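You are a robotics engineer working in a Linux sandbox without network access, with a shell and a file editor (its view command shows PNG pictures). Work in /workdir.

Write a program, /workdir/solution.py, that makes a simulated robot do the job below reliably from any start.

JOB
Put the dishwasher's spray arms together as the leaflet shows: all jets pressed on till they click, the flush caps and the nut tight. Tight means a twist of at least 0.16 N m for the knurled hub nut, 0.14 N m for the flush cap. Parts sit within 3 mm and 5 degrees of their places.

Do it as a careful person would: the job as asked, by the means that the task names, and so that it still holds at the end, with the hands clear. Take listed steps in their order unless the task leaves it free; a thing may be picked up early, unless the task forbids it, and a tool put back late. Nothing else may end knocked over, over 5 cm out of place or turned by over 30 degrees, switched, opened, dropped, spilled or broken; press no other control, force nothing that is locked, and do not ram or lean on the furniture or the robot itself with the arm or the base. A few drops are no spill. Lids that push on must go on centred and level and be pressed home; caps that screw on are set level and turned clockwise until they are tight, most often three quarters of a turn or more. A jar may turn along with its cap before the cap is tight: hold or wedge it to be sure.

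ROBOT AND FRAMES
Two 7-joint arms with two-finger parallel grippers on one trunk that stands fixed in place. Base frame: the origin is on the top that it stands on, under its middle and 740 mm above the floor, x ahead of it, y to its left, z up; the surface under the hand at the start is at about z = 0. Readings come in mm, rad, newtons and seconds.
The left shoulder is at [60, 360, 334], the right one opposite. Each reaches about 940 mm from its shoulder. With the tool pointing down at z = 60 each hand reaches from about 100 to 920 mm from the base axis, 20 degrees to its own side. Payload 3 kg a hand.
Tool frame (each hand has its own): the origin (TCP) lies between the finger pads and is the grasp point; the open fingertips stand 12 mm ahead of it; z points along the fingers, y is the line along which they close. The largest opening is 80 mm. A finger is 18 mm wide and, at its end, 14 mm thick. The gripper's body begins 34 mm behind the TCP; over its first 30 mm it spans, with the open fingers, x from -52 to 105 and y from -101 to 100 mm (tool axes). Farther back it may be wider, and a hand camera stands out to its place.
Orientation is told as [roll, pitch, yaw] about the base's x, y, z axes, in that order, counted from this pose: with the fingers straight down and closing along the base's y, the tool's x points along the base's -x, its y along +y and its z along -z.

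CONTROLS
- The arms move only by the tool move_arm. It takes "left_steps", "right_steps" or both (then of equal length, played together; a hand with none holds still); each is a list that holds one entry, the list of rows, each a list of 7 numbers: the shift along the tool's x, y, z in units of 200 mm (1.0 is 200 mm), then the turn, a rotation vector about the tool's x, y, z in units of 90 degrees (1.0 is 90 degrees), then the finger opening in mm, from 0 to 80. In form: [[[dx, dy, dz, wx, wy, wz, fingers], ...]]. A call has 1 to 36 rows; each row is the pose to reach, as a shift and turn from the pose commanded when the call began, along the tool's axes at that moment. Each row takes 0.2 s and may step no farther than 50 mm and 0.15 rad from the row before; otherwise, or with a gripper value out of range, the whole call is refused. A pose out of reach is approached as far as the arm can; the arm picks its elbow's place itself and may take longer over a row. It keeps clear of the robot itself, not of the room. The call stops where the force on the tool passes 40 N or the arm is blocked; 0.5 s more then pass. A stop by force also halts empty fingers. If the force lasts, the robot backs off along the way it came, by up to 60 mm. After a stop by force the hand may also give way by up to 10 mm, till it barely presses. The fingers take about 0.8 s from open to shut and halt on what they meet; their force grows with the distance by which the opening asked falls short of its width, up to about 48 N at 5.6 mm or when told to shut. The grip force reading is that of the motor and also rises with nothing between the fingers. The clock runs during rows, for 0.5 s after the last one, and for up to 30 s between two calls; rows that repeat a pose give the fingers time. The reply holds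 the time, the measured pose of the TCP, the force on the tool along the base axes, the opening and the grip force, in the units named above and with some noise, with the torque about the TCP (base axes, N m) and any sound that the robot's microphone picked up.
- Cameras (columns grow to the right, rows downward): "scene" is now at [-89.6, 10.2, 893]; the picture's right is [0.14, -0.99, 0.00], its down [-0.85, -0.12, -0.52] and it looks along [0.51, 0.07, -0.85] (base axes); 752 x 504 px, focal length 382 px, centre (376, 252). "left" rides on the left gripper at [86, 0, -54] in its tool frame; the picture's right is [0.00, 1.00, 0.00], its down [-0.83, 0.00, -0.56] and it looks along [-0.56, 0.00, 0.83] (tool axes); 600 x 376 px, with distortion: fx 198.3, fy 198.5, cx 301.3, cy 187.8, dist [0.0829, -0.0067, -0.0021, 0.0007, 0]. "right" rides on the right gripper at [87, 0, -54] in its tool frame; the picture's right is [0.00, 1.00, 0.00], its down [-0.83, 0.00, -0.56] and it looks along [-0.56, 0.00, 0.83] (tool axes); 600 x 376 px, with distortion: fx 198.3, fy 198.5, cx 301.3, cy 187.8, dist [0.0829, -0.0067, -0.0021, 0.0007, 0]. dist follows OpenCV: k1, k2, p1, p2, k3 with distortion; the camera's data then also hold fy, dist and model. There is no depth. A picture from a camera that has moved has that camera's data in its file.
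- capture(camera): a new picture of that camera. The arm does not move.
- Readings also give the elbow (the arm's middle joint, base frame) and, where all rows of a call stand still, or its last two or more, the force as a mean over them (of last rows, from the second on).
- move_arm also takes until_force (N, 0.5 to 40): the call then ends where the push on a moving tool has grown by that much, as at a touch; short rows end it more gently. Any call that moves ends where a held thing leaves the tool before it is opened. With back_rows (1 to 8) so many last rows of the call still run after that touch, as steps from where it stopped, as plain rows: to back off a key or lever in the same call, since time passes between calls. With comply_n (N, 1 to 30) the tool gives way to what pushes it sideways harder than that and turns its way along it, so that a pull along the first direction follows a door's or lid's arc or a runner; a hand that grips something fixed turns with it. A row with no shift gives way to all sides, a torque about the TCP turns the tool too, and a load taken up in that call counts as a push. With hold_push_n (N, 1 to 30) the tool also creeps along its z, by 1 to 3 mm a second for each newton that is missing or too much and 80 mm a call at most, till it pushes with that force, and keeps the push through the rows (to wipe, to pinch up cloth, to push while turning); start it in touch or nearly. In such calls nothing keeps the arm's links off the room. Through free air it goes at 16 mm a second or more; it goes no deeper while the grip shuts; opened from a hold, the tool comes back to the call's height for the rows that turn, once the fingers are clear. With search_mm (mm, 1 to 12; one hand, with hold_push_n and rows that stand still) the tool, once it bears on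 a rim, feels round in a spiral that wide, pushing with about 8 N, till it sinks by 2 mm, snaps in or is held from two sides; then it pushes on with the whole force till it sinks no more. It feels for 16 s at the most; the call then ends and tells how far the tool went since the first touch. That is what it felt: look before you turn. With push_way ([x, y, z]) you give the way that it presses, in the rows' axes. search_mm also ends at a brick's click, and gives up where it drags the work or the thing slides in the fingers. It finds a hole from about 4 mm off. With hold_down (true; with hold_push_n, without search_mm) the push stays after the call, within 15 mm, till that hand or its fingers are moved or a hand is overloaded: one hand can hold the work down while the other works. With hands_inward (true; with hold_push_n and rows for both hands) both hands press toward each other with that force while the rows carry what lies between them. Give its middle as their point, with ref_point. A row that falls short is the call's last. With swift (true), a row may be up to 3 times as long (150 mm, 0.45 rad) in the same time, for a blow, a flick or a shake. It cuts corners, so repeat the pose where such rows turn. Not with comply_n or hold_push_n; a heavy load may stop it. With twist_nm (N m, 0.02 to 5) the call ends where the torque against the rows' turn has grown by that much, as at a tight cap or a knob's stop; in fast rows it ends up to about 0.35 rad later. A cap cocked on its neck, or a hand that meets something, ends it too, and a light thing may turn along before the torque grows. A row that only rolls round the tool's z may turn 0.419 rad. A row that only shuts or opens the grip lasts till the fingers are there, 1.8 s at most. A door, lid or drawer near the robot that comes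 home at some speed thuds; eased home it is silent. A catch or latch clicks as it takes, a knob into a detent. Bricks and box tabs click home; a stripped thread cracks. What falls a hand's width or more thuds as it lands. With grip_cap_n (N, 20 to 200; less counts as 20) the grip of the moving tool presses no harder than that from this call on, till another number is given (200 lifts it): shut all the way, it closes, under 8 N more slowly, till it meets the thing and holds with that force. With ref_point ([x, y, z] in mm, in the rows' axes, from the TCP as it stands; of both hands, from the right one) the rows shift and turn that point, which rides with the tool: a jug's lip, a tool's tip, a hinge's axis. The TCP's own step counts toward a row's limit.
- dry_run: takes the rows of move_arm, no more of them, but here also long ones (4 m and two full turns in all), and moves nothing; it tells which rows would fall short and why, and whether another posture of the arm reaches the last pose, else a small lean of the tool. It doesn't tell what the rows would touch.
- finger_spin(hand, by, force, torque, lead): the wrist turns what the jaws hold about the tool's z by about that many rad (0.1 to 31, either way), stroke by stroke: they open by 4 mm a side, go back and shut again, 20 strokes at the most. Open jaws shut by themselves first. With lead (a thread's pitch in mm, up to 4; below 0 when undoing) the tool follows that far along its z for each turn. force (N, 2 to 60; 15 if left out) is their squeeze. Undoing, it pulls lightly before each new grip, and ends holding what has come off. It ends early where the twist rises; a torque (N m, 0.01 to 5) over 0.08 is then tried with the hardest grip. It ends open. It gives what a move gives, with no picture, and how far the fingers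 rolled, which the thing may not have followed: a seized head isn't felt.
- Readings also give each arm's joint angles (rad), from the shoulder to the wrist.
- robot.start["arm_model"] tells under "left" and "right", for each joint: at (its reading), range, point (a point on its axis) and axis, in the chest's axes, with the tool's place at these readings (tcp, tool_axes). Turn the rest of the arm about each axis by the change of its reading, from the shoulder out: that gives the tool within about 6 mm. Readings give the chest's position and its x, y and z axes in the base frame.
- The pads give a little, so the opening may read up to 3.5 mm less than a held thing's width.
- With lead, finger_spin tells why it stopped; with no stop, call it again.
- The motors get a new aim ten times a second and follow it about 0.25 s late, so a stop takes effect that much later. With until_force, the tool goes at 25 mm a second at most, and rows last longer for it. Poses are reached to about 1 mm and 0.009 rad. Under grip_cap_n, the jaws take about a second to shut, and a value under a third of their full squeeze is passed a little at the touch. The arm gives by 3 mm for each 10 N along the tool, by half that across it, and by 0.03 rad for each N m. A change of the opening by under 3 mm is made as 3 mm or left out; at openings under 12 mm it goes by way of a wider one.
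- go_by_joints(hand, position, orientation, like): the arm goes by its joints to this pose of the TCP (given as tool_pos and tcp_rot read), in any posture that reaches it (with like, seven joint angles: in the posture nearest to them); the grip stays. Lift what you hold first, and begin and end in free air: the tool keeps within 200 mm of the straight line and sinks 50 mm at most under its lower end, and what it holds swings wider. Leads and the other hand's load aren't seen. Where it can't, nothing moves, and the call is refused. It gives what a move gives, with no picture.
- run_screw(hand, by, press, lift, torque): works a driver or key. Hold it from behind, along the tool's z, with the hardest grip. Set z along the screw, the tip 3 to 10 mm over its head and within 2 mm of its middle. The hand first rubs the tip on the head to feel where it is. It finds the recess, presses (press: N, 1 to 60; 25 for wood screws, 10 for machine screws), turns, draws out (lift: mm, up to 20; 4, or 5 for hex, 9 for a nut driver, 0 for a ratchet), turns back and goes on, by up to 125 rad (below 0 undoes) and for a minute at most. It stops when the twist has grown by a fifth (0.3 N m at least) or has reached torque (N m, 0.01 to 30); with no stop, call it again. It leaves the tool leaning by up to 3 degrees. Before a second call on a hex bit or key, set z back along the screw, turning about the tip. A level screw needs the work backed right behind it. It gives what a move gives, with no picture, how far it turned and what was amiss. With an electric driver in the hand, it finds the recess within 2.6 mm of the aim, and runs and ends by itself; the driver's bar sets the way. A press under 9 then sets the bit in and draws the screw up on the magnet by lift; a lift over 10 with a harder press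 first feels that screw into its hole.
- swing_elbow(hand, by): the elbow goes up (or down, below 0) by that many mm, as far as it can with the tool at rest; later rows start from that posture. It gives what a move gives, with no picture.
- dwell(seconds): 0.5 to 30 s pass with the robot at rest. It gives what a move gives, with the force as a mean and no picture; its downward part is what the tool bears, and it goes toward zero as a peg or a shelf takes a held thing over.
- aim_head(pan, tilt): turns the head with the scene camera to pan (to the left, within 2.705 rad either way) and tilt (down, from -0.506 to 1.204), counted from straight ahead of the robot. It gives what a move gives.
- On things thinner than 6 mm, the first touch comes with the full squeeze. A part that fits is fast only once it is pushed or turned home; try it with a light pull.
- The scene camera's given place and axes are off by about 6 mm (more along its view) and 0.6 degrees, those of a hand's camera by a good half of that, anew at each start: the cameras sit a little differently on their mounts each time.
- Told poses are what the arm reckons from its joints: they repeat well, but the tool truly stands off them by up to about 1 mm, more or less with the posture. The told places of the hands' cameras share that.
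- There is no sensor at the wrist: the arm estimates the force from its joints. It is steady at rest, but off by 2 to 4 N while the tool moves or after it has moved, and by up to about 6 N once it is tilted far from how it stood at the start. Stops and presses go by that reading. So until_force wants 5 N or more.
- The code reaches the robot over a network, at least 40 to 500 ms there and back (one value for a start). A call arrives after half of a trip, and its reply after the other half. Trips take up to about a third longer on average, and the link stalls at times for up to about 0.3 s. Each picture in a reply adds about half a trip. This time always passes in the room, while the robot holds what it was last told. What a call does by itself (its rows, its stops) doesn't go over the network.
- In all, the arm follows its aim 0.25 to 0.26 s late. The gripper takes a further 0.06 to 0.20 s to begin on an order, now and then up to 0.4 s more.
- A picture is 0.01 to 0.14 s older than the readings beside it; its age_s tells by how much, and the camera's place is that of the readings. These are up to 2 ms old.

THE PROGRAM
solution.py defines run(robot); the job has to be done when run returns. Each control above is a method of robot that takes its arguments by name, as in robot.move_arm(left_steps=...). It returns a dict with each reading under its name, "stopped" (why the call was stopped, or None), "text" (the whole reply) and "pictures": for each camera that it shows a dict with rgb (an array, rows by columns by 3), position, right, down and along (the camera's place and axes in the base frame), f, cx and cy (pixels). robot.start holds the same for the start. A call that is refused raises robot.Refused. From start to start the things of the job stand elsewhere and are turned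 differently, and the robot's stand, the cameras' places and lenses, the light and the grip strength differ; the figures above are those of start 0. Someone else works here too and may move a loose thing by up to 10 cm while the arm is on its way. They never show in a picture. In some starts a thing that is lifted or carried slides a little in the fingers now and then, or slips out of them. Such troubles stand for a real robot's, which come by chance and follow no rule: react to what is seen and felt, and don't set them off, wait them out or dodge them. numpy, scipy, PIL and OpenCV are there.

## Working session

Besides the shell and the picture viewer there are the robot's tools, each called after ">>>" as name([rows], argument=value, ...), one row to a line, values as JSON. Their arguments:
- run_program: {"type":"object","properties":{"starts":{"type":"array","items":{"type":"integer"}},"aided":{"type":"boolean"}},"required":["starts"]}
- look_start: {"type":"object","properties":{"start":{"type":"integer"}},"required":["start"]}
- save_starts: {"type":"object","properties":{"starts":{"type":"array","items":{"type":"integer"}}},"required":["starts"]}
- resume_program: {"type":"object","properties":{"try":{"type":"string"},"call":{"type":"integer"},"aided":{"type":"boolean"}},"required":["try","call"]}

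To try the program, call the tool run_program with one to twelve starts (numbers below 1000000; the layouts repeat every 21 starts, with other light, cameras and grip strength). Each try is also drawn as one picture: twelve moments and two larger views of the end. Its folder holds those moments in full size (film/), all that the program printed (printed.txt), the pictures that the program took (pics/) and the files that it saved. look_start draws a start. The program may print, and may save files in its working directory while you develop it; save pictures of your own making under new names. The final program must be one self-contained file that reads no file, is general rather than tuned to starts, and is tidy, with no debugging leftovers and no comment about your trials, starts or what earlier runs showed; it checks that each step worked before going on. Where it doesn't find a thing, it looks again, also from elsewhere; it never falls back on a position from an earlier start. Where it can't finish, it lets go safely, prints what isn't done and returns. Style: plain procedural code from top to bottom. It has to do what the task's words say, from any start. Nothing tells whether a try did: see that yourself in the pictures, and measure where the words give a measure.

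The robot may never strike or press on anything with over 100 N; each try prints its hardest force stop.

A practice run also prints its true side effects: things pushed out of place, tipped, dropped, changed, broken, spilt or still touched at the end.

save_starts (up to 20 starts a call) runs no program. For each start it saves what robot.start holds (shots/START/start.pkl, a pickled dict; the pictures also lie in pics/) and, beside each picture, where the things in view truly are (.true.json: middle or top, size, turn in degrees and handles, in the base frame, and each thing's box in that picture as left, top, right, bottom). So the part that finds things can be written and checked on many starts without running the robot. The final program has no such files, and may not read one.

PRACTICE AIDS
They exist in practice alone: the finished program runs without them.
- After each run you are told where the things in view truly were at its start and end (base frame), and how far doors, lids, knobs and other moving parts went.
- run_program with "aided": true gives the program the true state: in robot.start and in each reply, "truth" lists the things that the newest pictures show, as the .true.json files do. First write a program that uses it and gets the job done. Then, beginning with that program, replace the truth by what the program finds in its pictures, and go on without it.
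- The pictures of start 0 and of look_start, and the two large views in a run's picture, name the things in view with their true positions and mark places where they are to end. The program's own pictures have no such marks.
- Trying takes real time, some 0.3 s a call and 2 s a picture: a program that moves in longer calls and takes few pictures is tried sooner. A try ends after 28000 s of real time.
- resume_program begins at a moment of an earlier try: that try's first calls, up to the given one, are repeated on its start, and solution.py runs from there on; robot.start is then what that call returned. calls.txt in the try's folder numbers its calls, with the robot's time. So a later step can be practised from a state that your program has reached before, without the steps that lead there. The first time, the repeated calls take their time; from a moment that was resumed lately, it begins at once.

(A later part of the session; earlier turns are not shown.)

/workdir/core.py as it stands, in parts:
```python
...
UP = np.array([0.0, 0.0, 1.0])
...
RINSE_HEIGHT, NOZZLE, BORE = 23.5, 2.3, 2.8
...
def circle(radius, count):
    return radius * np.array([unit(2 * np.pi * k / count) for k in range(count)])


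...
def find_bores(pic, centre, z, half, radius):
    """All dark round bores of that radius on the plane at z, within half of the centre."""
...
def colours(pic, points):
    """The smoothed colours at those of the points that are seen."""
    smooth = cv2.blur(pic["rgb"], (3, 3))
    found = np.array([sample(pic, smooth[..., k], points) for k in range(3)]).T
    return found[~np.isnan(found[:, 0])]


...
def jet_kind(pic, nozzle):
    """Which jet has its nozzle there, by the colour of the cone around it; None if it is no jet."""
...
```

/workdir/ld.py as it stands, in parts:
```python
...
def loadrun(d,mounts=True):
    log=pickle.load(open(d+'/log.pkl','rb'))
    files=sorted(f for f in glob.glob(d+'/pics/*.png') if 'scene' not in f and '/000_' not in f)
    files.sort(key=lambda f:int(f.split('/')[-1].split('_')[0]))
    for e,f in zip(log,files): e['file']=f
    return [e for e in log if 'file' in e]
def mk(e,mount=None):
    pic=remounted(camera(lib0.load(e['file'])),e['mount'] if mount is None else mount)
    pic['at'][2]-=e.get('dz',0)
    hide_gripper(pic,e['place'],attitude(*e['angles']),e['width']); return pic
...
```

```bash
cd /workdir && for d in runs/019_*; do echo $d $(grep -h check_load $d/printed.txt | sed -E 's/.*-> //' | tr -d '\n' | cut -c1-330); done; echo; for d in runs/019_*; do echo $d $(grep -h HELD $d/printed.txt | sed -E 's/.*true-assumed //; s/tilt//' | tr '\n' ' ' | cut -c1-420); done
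```

```text
runs/019_start0 [ 1.01 -1.07] [ 1.33 -1.31] [ 1.21 -1.11] [ 1.68 -1.09] [ 1.08 -1.44] [ 0.02 -0.98] [ 0.18 -0.31] [ 0.55 -1.23] [-1.76 -0.14] [-1.46 0.5 ] [0.46 0.12] [ 0.56 -0.14] [ 0.66 -1.06] [-0.17 -1.09] [ 1.19 -1.15] [ 0.83 -1.24]
runs/019_start15 [0.56 0.86] [1.36 0.7 ] [0.99 0.21] [0.04 0.91] [0.41 0.5 ] [0.98 0.47] [1.51 0.9 ] [1.04 0.65] [1.59 0.26] [1.03 0.3 ]
runs/019_start25 [1.92 0.42] [0.6 0.66] [0.07 0.26] [0.31 0.27] [0.81 0.31] [ 1.29 -0.04] [ 0.99 -0.3 ] [-0.54 -0.38] [ 2.25 -1.18] [ 0.38 -1.32] [-0.02 -0.92] [ 2.11 -0.95] [0.19 0.07] [0.92 0.62] [0.87 0.4 ] [ 0.78 -0.11] [ 0.42 -0.04] [0.11 0.05] [0.96 0.14] [ 0.25 -0.1 ] [-0.17 0.29]
runs/019_start26 [ 0.26 -0.73] [ 0.02 -1.85] [ 0.47 -0.43] [ 1.19 -0.71] [ 0.6 -0.9] [ 0.67 -1.03] [0.11 0.1 ] [ 0.32 -0.46] [0. 0.04] [-1.01 0.44] [-0.52 -0.57] [ 2.77 -0.64] [ 0.77 -0.58] [ 2.15 -0.66] [ 0.02 -0.51] [ 1.16 -0.78]
runs/019_start27 [ 0.56 -0.42] [ 0.94 -0.27] [ 0.95 -0.13] [0.42 0.13] [ 0.91 -0.37] [ 0.98 -0.41] [ 0.84 -0.4 ] [ 1.05 -0.63] [ 1.08 -0.57] [ 0.92 -0.26] [0.73 0.21]
runs/019_start28 [ 0.91 -0.67] [ 0.46 -0.41] [ 0.5 -0.61] [ 0.66 -0.41] [-0.19 -0.57] [ 0.93 -0.82] [-0.68 0.48] [ 0.94 -0.33] [0.02 0.35] [-0.58 -0.26] [ 0.71 -0.48] [0.88 0.35] [ 1.12 -0.88] [ 1.03 -0.76] [ 0.77 -0.33] [ 0.11 -1.92]
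runs/019_start3 [0.37 0.83] [0.53 0.62] [0.8 0.77] [0.65 0.74] [0.77 0.86] [0.45 0.55] [0.01 0.84] [0.41 0.51] [0.52 1.51] [-0.07 1.41] [1.7 1.04] [1.66 1.23] [1.46 0.52] [0.63 0.71] [0.78 0.59] [1.01 0.9 ]
runs/019_start31 [ 0.67 -0.63] [0.49 0.07] [ 0.85 -0.32] [ 0.69 -0.58] [ 1.33 -0.19] [ 0.84 -0.86] [ 0.72 -1.25] [ 0.36 -1.11] [ 0.44 -1.82] [-0.48 -0.61] [ 1.83 -0.91] [ 1.3 -0.97] [ 1.47 -0.76] [ 1.18 -0.74]
runs/019_start32 [-0.6 -1.14] [ 0.58 -0.83] [ 1.08 -1.28]
runs/019_start33 [0.36 0.89] [0.48 1.17] [1.04 1.04] [1.39 0.77] [1.48 1.03] [0.72 0.58] [0.14 0.18] [0.19 1.17] [ 0.09 -0.16] [-0.27 0.24] [-0.76 -0.41] [ 1.46 -0.67] [2.66 0.57] [1.15 1.21] [0.7 0.87] [2.01 0.49]
runs/019_start34 [ 0.95 -0.28] [ 0.38 -0.67] [ 0.12 -0.43] [ 1.44 -0.53] [ 1.21 -0.61] [ 1.35 -0.62] [0.11 0.51] [ 1.05 -0.49] [0.43 0.89] [0.68 1.05] [-0.21 0.24] [1.16 0.36] [-0.07 -0.25] [-0.31 -0.71] [ 1.05 -0.41] [ 2.08 -0.64] [ 0.03 -0.33] [ 2.42 -0.34] [ 2.59 -0.86] [ 0.7 -0.51] [ 0.71 -0.61]
runs/019_start8 [ 1.02 -0.64] [0.92 0.43] [-0.05 0.08] [1.13 0.25] [0.62 0.17] [1.59 0.02] [ 0.13 -0.97] [0.94 0.41] [ 0.64 -1.9 ] [ 0.23 -1.13] [-0.43 -1.43] [ 1.73 -0.67] [1.15 0.38] [1.15 0.25] [-0.26 0.33] [0.1 0.43]

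runs/019_start0 [ 0.2 0.4 -0.3] 0 [0.2 1.7 0.1] 0 [-0.2 0.2 0.7] 0 [ 0.4 2. -0.2] 0 [ 1. -0.1 0.6] 0 [0.4 0.9 0.3] 0 [0.4 0.6 0.5] 1 [ 0.7 1.5 -0.6] 0 [ 0.4 -0.1 0.4] 0 [0.2 1.7 0. ] 0 [-0.6 0.8 -0.1] 0 [ 0.1 1.3 -0.3] 0 [0.4 0.3 0.4] 0 [ 0.1 0.6 -0.2] 0 [ 0.2 0.1 -0.5] 0 [1.1 1.2 0.3] 0 [-0.9 0.3 -0.6] 1 [-0.8 0.2 -0.6] 1 [ 0.7 0.5 -3.7] 0 [ 0.9 -0.3 -3.9] 0 [0.6 0.2 0.1] 0 [0.5 0.2 0.3] 0 [ 1.
runs/019_start15 [-0.2 -0.2 0.3] 1 [ 0.7 -1.7 0.2] 0 [0.8 0.3 0.3] 0 [ 0.3 -1.4 0. ] 1 [ 0.2 -0.9 -0.4] 0 [0.1 0.4 0.2] 0 [ 0.6 -1.1 -0. ] 0 [-0.5 -0.5 -0.2] 0 [ 0. -0.7 0.3] 0 [ 0.8 -0.4 -0.4] 0 [ 0.2 -0.5 0. ] 1 [ 1.9 0.3 -0.3] 1 [ 1. -0.9 0.2] 1 [ 0.6 -0.6 0.7] 0 [ 0.9 -1.1 0.2] 0 [ 1.1 -0.1 0.3] 0 [ 0.6 -0.3 0.2] 1 [ 0. -0.9 0.1] 0 [ 0.4 -1. 0.2] 1
runs/019_start25 [-1.8 0.3 0.2] 0 [-1.8 -0.8 -0.3] 0 [-1.6 0.2 0.1] 0 [-2.1 -1.1 -0. ] 0 [-1.9 0.5 0.2] 1 [-1.9 -0.6 -0.2] 0 [-1.4 0.5 0.1] 0 [-2. -0.8 0.1] 0 [-1.5 0.4 -0.6] 0 [-1.8 -0.2 0.8] 0 [-0.7 -0.3 -0.6] 1 [-1.2 0.1 0.6] 0 [ 0.4 0.5 -0.3] 0 [-0.1 0.4 -0.9] 0 [-2.3 -0.1 -0.2] 0 [-1.2 -0.1 -0.3] 0 [ 1.9 -0.4 -0. ] 1 [ 2.4 1.4 -0.6] 1 [ 0.6 -0.1 0. ] 0 [-0. 1.8 -0.4] 0 [-0.1 0. 0.4] 0
runs/019_start26 [-0.5 0.7 0. ] 0 [-0.4 0.6 0.3] 0 [-0.5 -0.5 0. ] 0 [ 0.5 2. -0.4] 0 [ 0. 0. -0.3] 0 [0.6 0.6 0.2] 1 [-0.5 0.8 0.1] 0 [-0.5 1. -0.1] 0 [-0.7 0.7 -0.3] 0 [-0.2 1.1 -0.1] 0 [-0.5 -0.2 -0.1] 0 [-0.2 1.1 -0. ] 1 [ 0.8 0.2 -0.1] 0 [ 0.5 -0.1 0.1] 0 [-0.5 0.3 0.3] 0 [0.3 1. 0.2] 0 [ 0.2 0.3 -0.3] 0 [1.3 0.3 0.4] 0 [ 0.1 1. -0. ] 0 [0.2 0.1 0.2] 0 [ 0.3 0.5 -0.4] 1 [0.8 0.8 0.1
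runs/019_start27 [-1.2 -0.2 -0.6] 0 [-1.1 0.9 -0.6] 0 [-1.3 0.5 0.4] 0 [-2. 0.1 -0.1] 0 [-1.2 0.5 -0.9] 1 [-1.2 0. 0.2] 0 [-2.3 0.9 0.5] 0 [-1.6 -0.2 -0.4] 0 [-1.2 0.7 -0.2] 0 [-1.8 0.6 0.3] 0 [-2.2 0.4 0.2] 1 [-1.8 0.5 -0.4] 1 [-2. 1.1 -0. ] 1 [-1.8 0.3 -0. ] 0 [-1. 1.5 0.3] 1 [-1.8 -0.1 -0.2] 0 [-1. 0.4 0.3] 0 [-1.4 0.5 0.3] 0 [-1.2 0.8 0.4] 1 [-1.9 0.6 0.4] 0 [-1.4 0.4 0. ] 1
runs/019_start28 [-0.7 -0.1 -0.3] 1 [-1. 0.8 -0.3] 1 [-0.9 -0.3 0.1] 0 [-0.6 0.3 -0.4] 0 [-0.8 0.1 0.3] 0 [-1.2 0.5 -0.9] 0 [-0.2 0.2 -0.5] 1 [-0.5 0.2 -0.4] 1 [-1.8 -0.7 0.6] 0 [-1.8 -0.5 -0.5] 1 [-0.3 -0.1 0.1] 0 [-0.2 0.1 0.4] 1 [-0.6 -0.2 -0.5] 1 [ 0.1 -0.5 0.3] 1 [0.1 0.1 0.6] 0 [-1. 0. -0.] 0 [ 0. 0.3 -0.5] 0 [-0.1 -0.1 -0.2] 0 [ 0.9 -0.2 -3.1] 0 [ 0.6 0.7 -3.1] 0 [ 0.9 -0.5 0.2] 0 [ 0.8
runs/019_start3 [-0.4 -0.2 -0.7] 1 [-0.3 -1.7 0.3] 0 [ 0.1 -0.4 -0.5] 0 [-0. -0.8 0.4] 0 [-0.3 -0.1 -0.4] 1 [-0.4 -1.6 0. ] 1 [ 0.6 0. -0. ] 0 [ 0.5 -1.6 -0.3] 0 [ 0.3 -0.2 -0. ] 1 [-0.1 -1.1 -0.2] 2 [ 0.5 -0.2 -0.1] 0 [ 0.4 -1.7 -0.4] 0 [-0.3 -0.4 0. ] 0 [-0.7 -0.6 -0.4] 1 [-0.1 -1. -0.5] 1 [ 0.6 -0.7 -0.2] 1 [ 0. 0.8 -0. ] 0 [-0.5 -1.5 -0.9] 0 [-0.5 -0.2 -0.6] 0 [-0.2 -1.5 -0.3] 0 [-0.6 -0.1 0.4] 0
runs/019_start31 [-1.5 -0.5 -0.4] 0 [-1.1 -0.1 0.3] 0 [-0.6 0.5 -0.7] 1 [-1.1 0.2 0.3] 0 [-0.9 0.1 0.1] 0 [-0.9 -0.3 -0.2] 1 [-0.2 0.3 0.7] 0 [-0.6 -0.1 0.3] 0 [-1.1 0.7 0. ] 0 [-0.8 0.5 0.4] 0 [-0.3 0.4 0.1] 0 [-1.2 -0.5 -0. ] 0 [-1.4 1.4 -0.6] 0 [0.5 0. 0.5] 0 [-0. 0.7 0. ] 0 [-0.7 -0.2 -0.2] 0 [-1.4 0.5 -0. ] 0 [ 0.7 -0.2 -0.7] 0 [ 0.7 1.2 -0.2] 1 [-0.1 -0.3 -0.8] 0 [ 0.7 1.1 -0.5] 0 [-0
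runs/019_start32 [-1. -0.2 -0.3] 0 [-0.1 0.6 0.2] 0 [ 0.1 0.1 -0.2] 0 [0.8 0.8 0.1] 0 [ 0.7 -0.5 -0.2] 0 [0.2 1.3 0. ] 0
runs/019_start33 [-0.2 0.6 0.3] 0 [-0.2 -0.8 0.1] 0 [-0.2 -0.2 -0.6] 0 [ 0.8 -1. 0. ] 0 [ 0.7 0.4 -0.3] 0 [ 0.2 -0.7 0. ] 0 [ 0.5 -0.2 -0.3] 1 [-0.2 0. 0.3] 0 [-0.4 0.2 0.5] 0 [-0.4 -0.4 -0.2] 0 [-0.6 0.5 0.1] 0 [-0.5 -0.3 0.4] 0 [-1.4 0.2 -0.2] 0 [-0.9 -0.8 -0.4] 0 [-0.7 0.7 0.4] 0 [-0.5 -1. 0.4] 0 [-1.3 0.1 -0.2] 0 [-0.8 0.3 0.1] 0 [-0.8 -0.5 -1. ] 0 [-1.7 -0.3 -1. ] 0 [-2.3 -0.1 -0.9] 0
runs/019_start34 [-0.5 0.3 0.2] 1 [ 0. 0.4 -0.3] 1 [-0.4 -0.6 -0.7] 0 [-0.2 1.2 -0.5] 0 [-0.2 0.3 -0.1] 0 [-0.1 0.2 0.1] 0 [ 1.3 -0.2 -0.9] 1 [0.1 0.2 0.4] 0 [0.6 0.5 0. ] 0 [ 0.4 0.6 -0.2] 1 [ 0.1 -0.3 -0.3] 0 [0.1 0.7 0.5] 0 [ 1. -0.4 0.3] 0 [ 1.2 -1.2 0. ] 0 [ 0. 0.5 -0.4] 1 [0.4 0.8 0.5] 0 [ 1.1 0.3 -0.2] 1 [ 1.3 -0.9 0.4] 0 [ 2.3 0.2 -0.3] 1 [ 1.4 -1. -0.3] 0 [ 0.5 -0.8 0.5] 0 [ 1.5 0.1 -
runs/019_start8 [-2.2 -1. 0.6] 0 [-1.9 0.2 0.3] 0 [-1.1 0.3 0.2] 1 [-1.9 -0.7 -0.2] 1 [-2.4 -0.2 0. ] 0 [-2. -0.4 0.1] 0 [-2.1 -0.7 0.1] 0 [-1.9 -0.2 0.2] 0 [-1.6 -0.4 0.3] 0 [-1.9 -0.4 -0.5] 0 [-1.8 0.1 0.7] 0 [-1.9 0.2 -0.4] 0 [-1.6 -0.3 0.1] 1 [-1.8 1.5 -0.1] 1 [-2.1 -0.1 0.6] 0 [-1.9 -0.2 0.2] 0 [-0.5 -0.2 0.2] 0 [-0.4 2.2 -0.6] 1 [-0.3 0.2 -1.6] 1 [-0.9 0.9 -1.2] 1 [-1.4 0.1 0.4] 0
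```

```bash
cd /workdir && for s in 15 27; do echo == $s; grep -n -B22 -A6 'slipped out' runs/019_start$s/printed.txt | cut -c1-260; done; cat runs/019_start15/calls.txt | sed -n 100,135p | cut -c1-200
```

```text
== 15
32-[  115.8 #81] grasp  left blue jet [438.96 410.63   4.  ] [438.96 410.63  20.9 ] [0. 0. 0.] -> True 
33-[  120.9 #84] HELD blue wash jet true-assumed [0.8 0.3 0.3] tilt 0
34-[  120.9 #84] locate_arm  left -112 -> ({..},{..}) arm=[446.4  17.7] 84.6
35-[  120.9 #84] check_load {..} left -> [1.36 0.7 ] 
36-[  125.2 #85] lower  left [436.34 -94.42  47.1 ] [0. 0. 0.] -> -0.20 p=[437.2 -94.3  46.9] F=[-0.2, -0.9, -0.4] Tz=0.05 w=19.7 gf=41.0
37-[  126.1 #87] HELD blue wash jet true-assumed [ 0.3 -1.4  0. ] tilt 1
38-[  128.2 #88] lower  left [436.34 -94.42  38.1 ] [0. 0. 0.] -> 0.90 p=[436.2 -94.2  39. ] F=[0.2, -0.1, -0.5] Tz=-0.03 w=19.7 gf=40.5
39-[  134.6 #95] EVENT {'heard': 'snap'} [437.0, -94.7, 37.0] [-5.9, 7.4, 24.9] 19.7
40-[  135.5 #96] press  left {'left': '1.00'} -> True p=[435.6 -94.6  37. ] F=[-0.4, 0.1, -4.6] Tz=-0.07 w=19.7 gf=41.1
41-[  137.1 #97] fingers  left 27.70 -> None p=[436.  -94.8  37. ] F=[-0.7, -0.1, -0.1] Tz=-0.06 w=27.6 gf=0.0
42-[  138.4 #99] locate_arm  left -112 -> ({..},{..}) arm=[446.   17.6] 84.5
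43-[  138.4 #99] ===== press on the blue jet at -70 mm (cpu 8)
44-[  146.2 #105] closer blue jet [381.43 410.68   4.  ] tri [381.2  410.66   4.27] 0.04
45-[  149.7 #106] lower  left [381.43 410.68  41.4 ] [0. 0. 0.] -> -0.40 p=[382.4 411.1  41. ] F=[0.5, 1.4, 0.6] Tz=0.1 w=27.6 gf=0.0
46-[  150.6 #108] closer blue jet [381.43 410.68   4.  ] tri [381.11 410.69   4.6 ] 0.16
47-[  153.2 #109] lower  left [381.43 410.68  20.9 ] [0. 0. 0.] -> -0.20 p=[381.2 410.8  20.7] F=[1.1, -0.4, 0.5] Tz=0.08 w=27.6 gf=0.0
48-[  154.5 #110] fingers  left 0 -> None p=[381.2 410.9  20.9] F=[1.2, -0.4, 0.8] Tz=0.1 w=19.9 gf=41.3
49-[  154.5 #110] grasp  left blue jet [381.43 410.68   4.  ] [381.43 410.68  20.9 ] [0. 0. 0.] -> True 
50-[  159.7 #113] HELD blue wash jet true-assumed [ 0.2 -0.9 -0.4] tilt 0
51-[  159.7 #113] locate_arm  left -70 -> ({..},{..}) arm=[446.1  17.3] 84.5
52-[  159.7 #113] check_load {..} left -> [0.99 0.21] 
53-[  162.4 #114] EVENT {'stopped': 'stopped in row 7 (left hand): the held thing left the tool; the commanded pose is now the measured one'} [437.9, -52.9, 80.7] [1.0, 0.7, 0.1] 0.0
54:press on the blue jet at -70 mm: the blue jet slipped out of the fingers
55-[  177.2 #128] SWING left [0.302, 0.845, 0.873, 1.705, -0.764, 0.97, 1.468] -> [0.304, 0.843, 0.873, 1.707, -0.761, 0.969, 1.468] [400.1, -211.8, 129.9]
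56-[  182.0 #131] SWING left [-0.276, 0.639, 0.937, 2.065, -0.723, 0.803, 1.098] -> [0.405, 0.4, 0.227, 2.105, -0.138, 0.648, 0.721] [529.3, 16.5, 130.9]
57-[  194.2 #143] closer blue jet [439.   278.82   0.  ] tri [438.85 278.76   0.45] 0.21
58-[  197.8 #144] lower  left [439.   278.82  37.4 ] [0. 0. 0.] -> 0.00 p=[438.9 278.8  37.4] F=[0.8, -0.1, 0.1] Tz=0.04 w=29.0 gf=0.0
59-[  197.8 #145] closer blue jet [439.   278.82   0.  ] tri [439.09 278.98   0.07] 0.24
60-[  201.6 #147] lower  left [439.   278.82  16.9 ] [0. 0. 0.] -> 7.60 p=[439.1 278.3  24.5] F=[1.3, 0.0, 0.3] Tz=-0.1 w=29.0 gf=0.0
== 27
79-[  205.7 #155] lower  left [442.88 177.22  47.1 ] [0. 0. 0.] -> -0.60 p=[441.9 177.5  46.5] F=[-0.4, 0.9, -0.5] Tz=0.01 w=19.9 gf=47.1
80-[  209.0 #160] HELD blue wash jet true-assumed [-1.6 -0.2 -0.4] tilt 0
81-[  212.1 #162] lower  left [442.88 177.22  38.1 ] [0. 0. 0.] -> 0.40 p=[442.4 177.5  38.5] F=[-0.4, 0.3, 0.4] Tz=-0.01 w=19.9 gf=47.4
82-[  212.9 #163] EVENT {'heard': 'snap'} [442.7, 177.5, 36.7] [-3.6, 1.3, 11.0] 19.9
83-[  213.7 #164] press  left {'left': '1.00'} -> True p=[442.5 177.6  36.7] F=[-0.5, -0.3, -1.6] Tz=-0.06 w=19.9 gf=46.8
84-[  214.7 #165] fingers  left 27.90 -> None p=[442.7 177.5  38.1] F=[-0.2, 0.5, -0.2] Tz=-0.03 w=27.9 gf=0.1
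85-[  216.0 #167] locate_arm  left 70 -> ({..},{..}) arm=[447.2 106.8] 94.1
86-[  216.0 #167] ===== press on the blue jet at 112 mm (cpu 10)
87-[  217.5 #168] SWING left [-0.293, 0.127, 0.698, 2.651, -0.213, 0.398, 0.597] -> [-0.291, 0.129, 0.696, 2.649, -0.216, 0.4, 0.6] [442.2, 177.6, 110.0]
88-[  225.6 #175] SWING left [-0.347, -0.171, 0.651, 2.875, 0.258, 0.421, 0.056] -> [-0.349, -0.171, 0.651, 2.875, 0.257, 0.421, 0.056] [400.2, 277.2, 129.8]
89-[  227.8 #178] SWING left [-0.312, -0.124, 0.761, 2.824, 0.197, 0.417, 0.271] -> [-0.311, -0.124, 0.757, 2.824, 0.204, 0.415, 0.264] [400.1, 217.3, 129.6]
90-press on the blue jet at 112 mm: the blue jet is no longer where it was seen
91-[  240.7 #190] closer blue jet [527.58 502.94   4.  ] tri [526.49 502.83   5.24] 0.26
92-[  244.1 #191] lower  left [527.58 502.94  41.4 ] [0. 0. 0.] -> -0.40 p=[527.1 503.1  41. ] F=[-0.2, 2.4, 1.1] Tz=0.0 w=27.9 gf=0.0
93-[  246.6 #195] closer blue jet [527.58 502.94   4.  ] tri [526.58 502.94   5.09] 0.28
94-[  248.8 #196] lower  left [527.58 502.94  20.9 ] [0. 0. 0.] -> 0.10 p=[527.2 503.4  21. ] F=[-1.3, 1.1, -0.7] Tz=-0.12 w=27.9 gf=0.1
95-[  250.0 #197] fingers  left 0 -> None p=[527.4 503.6  21.2] F=[-1.3, 0.8, -0.8] Tz=-0.14 w=19.7 gf=47.1
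96-[  250.0 #197] grasp  left blue jet [527.58 502.94   4.  ] [527.58 502.94  20.9 ] [0. 0. 0.] -> True 
97-[  253.8 #200] HELD blue wash jet true-assumed [-1.2  0.7 -0.2] tilt 0
98-[  253.8 #200] locate_arm  left 112 -> ({..},{..}) arm=[447.3 106.5] 94.1
99-[  253.8 #200] check_load {..} left -> [ 0.91 -0.37] 
100-[  256.4 #201] EVENT {'stopped': 'stopped in row 8 (left hand): the held thing left the tool; the commanded pose is now the measured one'} [439.2, 218.8, 78.2] [0.1, 0.9, -0.1] 0.0
101:press on the blue jet at 112 mm: the blue jet slipped out of the fingers
102-[  258.3 #203] SWING left [-0.38, 0.077, 0.709, 2.712, -0.136, 0.374, 0.456] -> [-0.38, 0.079, 0.707, 2.71, -0.14, 0.375, 0.459] [439.0, 219.0, 109.5]
103-[  260.9 #206] SWING left [-0.384, -0.01, 0.744, 2.71, 0.019, 0.44, 0.337] -> [-0.384, -0.01, 0.744, 2.71, 0.019, 0.44, 0.337] [439.9, 218.5, 130.7]
104-[  263.0 #209] SWING left [-0.307, 0.073, 0.775, 2.634, -0.119, 0.463, 0.578] -> [-0.309, 0.072, 0.777, 2.635, -0.112, 0.461, 0.569] [439.1, 159.4, 129.7]
105-[  266.4 #212] SWING left [-0.332, -0.169, 0.639, 2.878, 0.253, 0.415, 0.072] -> [-0.332, -0.169, 0.639, 2.878, 0.253, 0.415, 0.072] [399.8, 275.5, 129.7]
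106-[  268.6 #215] SWING left [-0.295, -0.126, 0.745, 2.824, 0.192, 0.414, 0.265] -> [-0.291, -0.126, 0.742, 2.824, 0.199, 0.412, 0.258] [400.3, 216.4, 130.4]
107-[  271.4 #218] SWING left [-0.492, 0.201, 0.639, 2.473, -0.239, 0.518, 0.344] -> [-0.492, 0.201, 0.637, 2.475, -0.237, 0.517, 0.344] [529.7, 277.2, 129.7]
100 142.8 s move_arm
101 143.1 s capture
102 144.5 s move_arm
103 144.8 s capture
104 146.2 s move_arm
105 146.4 s capture
106 149.7 s move_arm
107 150.6 s move_arm
108 150.8 s capture
109 153.2 s move_arm
110 154.5 s move_arm
111 155.9 s move_arm
112 159.7 s move_arm
113 159.9 s capture
114 162.4 s move_arm
115 164.3 s move_arm
116 165.7 s move_arm
117 165.9 s capture
118 167.2 s move_arm
119 167.4 s capture
120 169.1 s move_arm
121 169.3 s capture
122 170.7 s move_arm
123 170.9 s capture
124 173.1 s move_arm
125 173.4 s capture
126 175.7 s move_arm
127 176.1 s capture
128 177.2 s swing_elbow
129 179.7 s move_arm
130 179.9 s capture
131 182.0 s swing_elbow
132 183.1 s move_arm
133 183.3 s capture
134 184.8 s move_arm
135 185.0 s capture
```

```bash
cd /workdir && grep -n -B8 -A3 'no longer' runs/019_start26/printed.txt | cut -c1-240; ls runs/019_start26 runs/019_start26/pics | head -30
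```

```text
340-[  904.6 #684] HELD white rinse jet true-assumed [-0.2  0.6 -0.3] tilt 0
341-[  906.4 #685] lower  left [362.88  44.99  66.4 ] [0. 0. 0.] -> -0.10 p=[363.   44.9  66.3] F=[0.2, 0.1, 1.9] Tz=-0.03 w=17.2 gf=46.7
342-[  911.9 #692] EVENT {'heard': 'snap'} [363.8, 43.9, 63.9] [-6.7, 5.7, 28.5] 17.2
343-[  913.5 #693] press  left {'left': '1.00', 'right': '0.57'} -> True p=[363.6  44.2  66.9] F=[1.9, -0.5, -0.8] Tz=-0.09 w=17.2 gf=46.9
344-[  914.5 #694] fingers  left 25.20 -> None p=[363.6  43.9  66.9] F=[1.5, -0.7, 0.7] Tz=-0.08 w=25.3 gf=0.0
345-[  919.4 #698] ===== press on the white jet at 72 mm (cpu 20)
346-[  927.7 #705] closer white jet [566.48 324.39   4.  ] tri [566.18 324.41   4.19] 0.17
347-[  931.6 #706] lower  left [566.48 324.39  41.4 ] [0. 0. 0.] -> -0.60 p=[567.4 324.4  40.8] F=[0.1, 0.7, 2.5] Tz=0.09 w=25.3 gf=0.1
348:press on the white jet at 72 mm: the white jet is no longer where it was seen
349-[  937.3 #715] closer white jet [566.38 324.48   4.  ] tri [566.67 324.49   3.74] 0.13
350-[  940.4 #716] lower  left [566.38 324.48  41.4 ] [0. 0. 0.] -> -0.20 p=[565.7 324.6  41.2] F=[-1.0, -0.4, 1.9] Tz=0.03 w=25.3 gf=0.0
351:press on the white jet at 72 mm: the white jet is no longer where it was seen
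352-[  948.4 #728] closer white jet [566.15 324.8    4.  ] tri [566.66 324.72   3.46] 0.2
353-[  951.5 #729] lower  left [566.15 324.8   41.4 ] [0. 0. 0.] -> -0.20 p=[566.6 324.3  41.2] F=[0.5, -1.5, 0.0] Tz=0.06 w=25.3 gf=0.0
354:press on the white jet at 72 mm: the white jet is no longer where it was seen
355-[  959.4 #741] closer white jet [566.22 324.51   4.  ] tri [566.11 324.5    4.21] 0.16
356-[  962.7 #742] lower  left [566.22 324.51  41.4 ] [0. 0. 0.] -> 0.10 p=[566.4 324.8  41.5] F=[0.3, 0.7, 1.6] Tz=0.13 w=25.3 gf=0.0
357-[  962.7 #743] closer white jet [566.22 324.51   4.  ] tri [565.82 324.51   4.7 ] 0.15
runs/019_start26:
calls.txt
film
film.png
log.pkl
pics
printed.txt
saved.pkl
solution.py

runs/019_start26/pics:
000_left.json
000_left.png
000_right.json
000_right.png
000_scene.json
000_scene.png
003_right.json
003_right.png
006_right.json
006_right.png
008_right.json
008_right.png
011_right.json
011_right.png
013_right.json
013_right.png
015_right.json
015_right.png
018_right.json
```

```bash
cd /workdir && grep -l 'left the tool' runs/*/printed.txt; echo; for d in runs/019_* runs/014_*; do python3 - "$d" <<'E'
import re,sys,numpy as np
t=open(sys.argv[1]+'/printed.txt').read()
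a=np.array([[float(v) for v in m] for m in re.findall(r'arm=\[\s*([-\d.]+)\s+([-\d.]+)\s*\] ([-\d.]+)',t)])
if len(a): print(sys.argv[1], len(a), a[1], a[-1], 'maxjump', np.abs(np.diff(a[2:],axis=0)).max(0).round(1))
E
done; grep -n ' 70[5-7] \| 71[5-7] ' runs/019_start26/calls.txt; ls runs/019_start26/pics | grep -E '^(70[5-9]|71[5-9]|74[0-4])'
```

```text
runs/019_start15/printed.txt
runs/019_start27/printed.txt

runs/019_start0 37 [481.2 113.3  92.5] [474.  113.3  93.3] maxjump [2.9 2.7 2.9]
runs/019_start15 14 [449.3  17.3  84.7] [433.9  10.8  83.6] maxjump [3.5 2.5 0.7]
runs/019_start25 41 [421.1  18.4  84.8] [421.   13.2  83.7] maxjump [2.4 3.7 0.9]
runs/019_start26 36 [432.6  43.7  88.7] [435.2  41.4  88.2] maxjump [1.1 1.7 0.3]
runs/019_start27 17 [447.6 104.6  93.8] [449.  112.3  94.8] maxjump [0.7 2.7 0.3]
runs/019_start28 36 [476.1 121.1  88.4] [478.6 117.9  87.9] maxjump [1.9 1.9 0.3]
runs/019_start3 41 [484.5 130.9  87.9] [485.5 132.   89.6] maxjump [1.7 3.2 0.8]
runs/019_start31 39 [454.  123.2  95.1] [456.6 114.7  94.8] maxjump [2.5 2.1 0.7]
runs/019_start32 8 [472.8  67.   88.4] [470.2  67.7  87.9] maxjump [0.9 0.4 0.3]
runs/019_start33 40 [493.2 119.7  88.7] [495.3 119.8  89.3] maxjump [2.1 0.9 0.6]
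runs/019_start34 41 [417.2  12.5  84.8] [423.2   7.4  84.1] maxjump [1.1 2.6 0.3]
runs/019_start8 43 [440.3 -38.9  87.1] [444.1 -36.6  85.8] maxjump [1.9 1.4 0.5]
runs/014_start0 10 [481.5 112.8  92.6] [483.4 108.2  93.3] maxjump [1.5 3.2 0.8]
runs/014_start1 38 [451.2  35.1  89.2] [445.9  34.8  89.8] maxjump [2.1 1.1 0.5]
runs/014_start15 10 [448.8  17.6  84.7] [445.6  21.1  84.6] maxjump [0.4 2.2 0.2]
runs/014_start2 52 [433.7  16.8  90.5] [429.3  32.2  92.4] maxjump [2.1 3.1 0.3]
runs/014_start3 40 [484.5 130.9  87.9] [485.5 139.4  90. ] maxjump [2.  1.7 0.8]
runs/014_start8 8 [440.5 -38.9  87.1] [442.2 -36.3  86.8] maxjump [0.4 1.4 0.1]
715_left.json
715_left.png
716_left.json
716_left.png
718_left.json
718_left.png
```

```bash
cd /workdir && cat ld.py; cat mont.py
```

```text
import pickle,glob,lib0,time,sys,json
def loadrun(d,mounts=True):
    log=pickle.load(open(d+'/log.pkl','rb'))
    files=sorted(f for f in glob.glob(d+'/pics/*.png') if 'scene' not in f and '/000_' not in f)
    files.sort(key=lambda f:int(f.split('/')[-1].split('_')[0]))
    for e,f in zip(log,files): e['file']=f
    return [e for e in log if 'file' in e]
def mk(e,mount=None):
    pic=remounted(camera(lib0.load(e['file'])),e['mount'] if mount is None else mount)
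    pic['at'][2]-=e.get('dz',0)
    hide_gripper(pic,e['place'],attitude(*e['angles']),e['width']); return pic
np.set_printoptions(suppress=True,precision=2,linewidth=200)
import sys,cv2,numpy as np
# mont.py out cols scale [crop x0,y0,x1,y1|-] files...
out,cols,sc,crop=sys.argv[1],int(sys.argv[2]),float(sys.argv[3]),sys.argv[4]
ims=[]
for f in sys.argv[5:]:
    im=cv2.imread(f)
    if crop!='-':
        x0,y0,x1,y1=map(int,crop.split(',')); im=im[y0:y1,x0:x1]
    im=cv2.resize(im,None,fx=sc,fy=sc,interpolation=cv2.INTER_CUBIC)
    im=(255*np.clip(im/max(60,np.percentile(im,99.5)),0,1)**0.75).astype('u1')
    cv2.putText(im,'/'.join(f.split('/')[-3::2]),(3,14),0,0.45,(0,255,255),1)
    ims.append(im)
h=max(i.shape[0] for i in ims); w=max(i.shape[1] for i in ims)
ims=[cv2.copyMakeBorder(i,0,h-i.shape[0],0,w-i.shape[1],0) for i in ims]
while len(ims)%cols: ims.append(ims[0]*0)
cv2.imwrite(out,np.vstack([np.hstack(ims[k:k+cols]) for k in range(0,len(ims),cols)]))
```

```bash
cd /workdir && cat > t12.py <<'E'
exec(open('core.py').read()); exec(open('ld.py').read())
L=loadrun('runs/019_start26')
for e in L:
    if 705<e['call']<745 and e['place'][2]<60:
        pic=mk(e); foot=np.array([566.4,324.5,4.])
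        b=find_bores(pic,foot,21,8,NOZZLE)
        print(e['call'],e['file'],b,[jet_kind(pic,x) for x in b])
        for x in b:
            cone=colours(pic,x-2*UP+circle(6.3,16)); print(len(cone),cone.mean(1).round(), np.median(pic['rgb'][:200]), np.ptp(np.log(np.median(cone,0)+8)))
E
python3 t12.py; python3 mont.py v/a.png 2 2 150,60,450,376 runs/019_start26/pics/715_left.png runs/019_start26/pics/718_left.png
```

```text
708 runs/019_start26/pics/763_left.png [array([567.13, 324.62,  21.  ])] [None]
16 [ 70.  69.  65.  63.  62.  72.  91. 110. 117. 119. 107.  95.  81.  71.  67.  70.] 87.0 0.07630682
721 runs/019_start26/pics/776_left.png [array([566.92, 324.59,  21.  ])] [None]
16 [ 76.  77.  72.  71.  71.  80.  96. 118. 130. 130. 119. 102.  86.  76.  75.  76.] 96.0 0.07425165
734 runs/019_start26/pics/789_left.png [array([566.69, 324.73,  21.  ])] [None]
16 [ 70.  68.  66.  62.  63.  68.  85. 106. 116. 118. 106.  90.  78.  70.  66.  71.] 88.0 0.08418989
743 runs/019_start26/pics/798_left.png [array([566.65, 324.6 ,  21.  ])] ['white jet']
16 [ 67.  67.  62.  59.  59.  65.  84. 103. 106. 106.  99.  87.  80.  75.  67.  67.] 81.0 0.08024311
```

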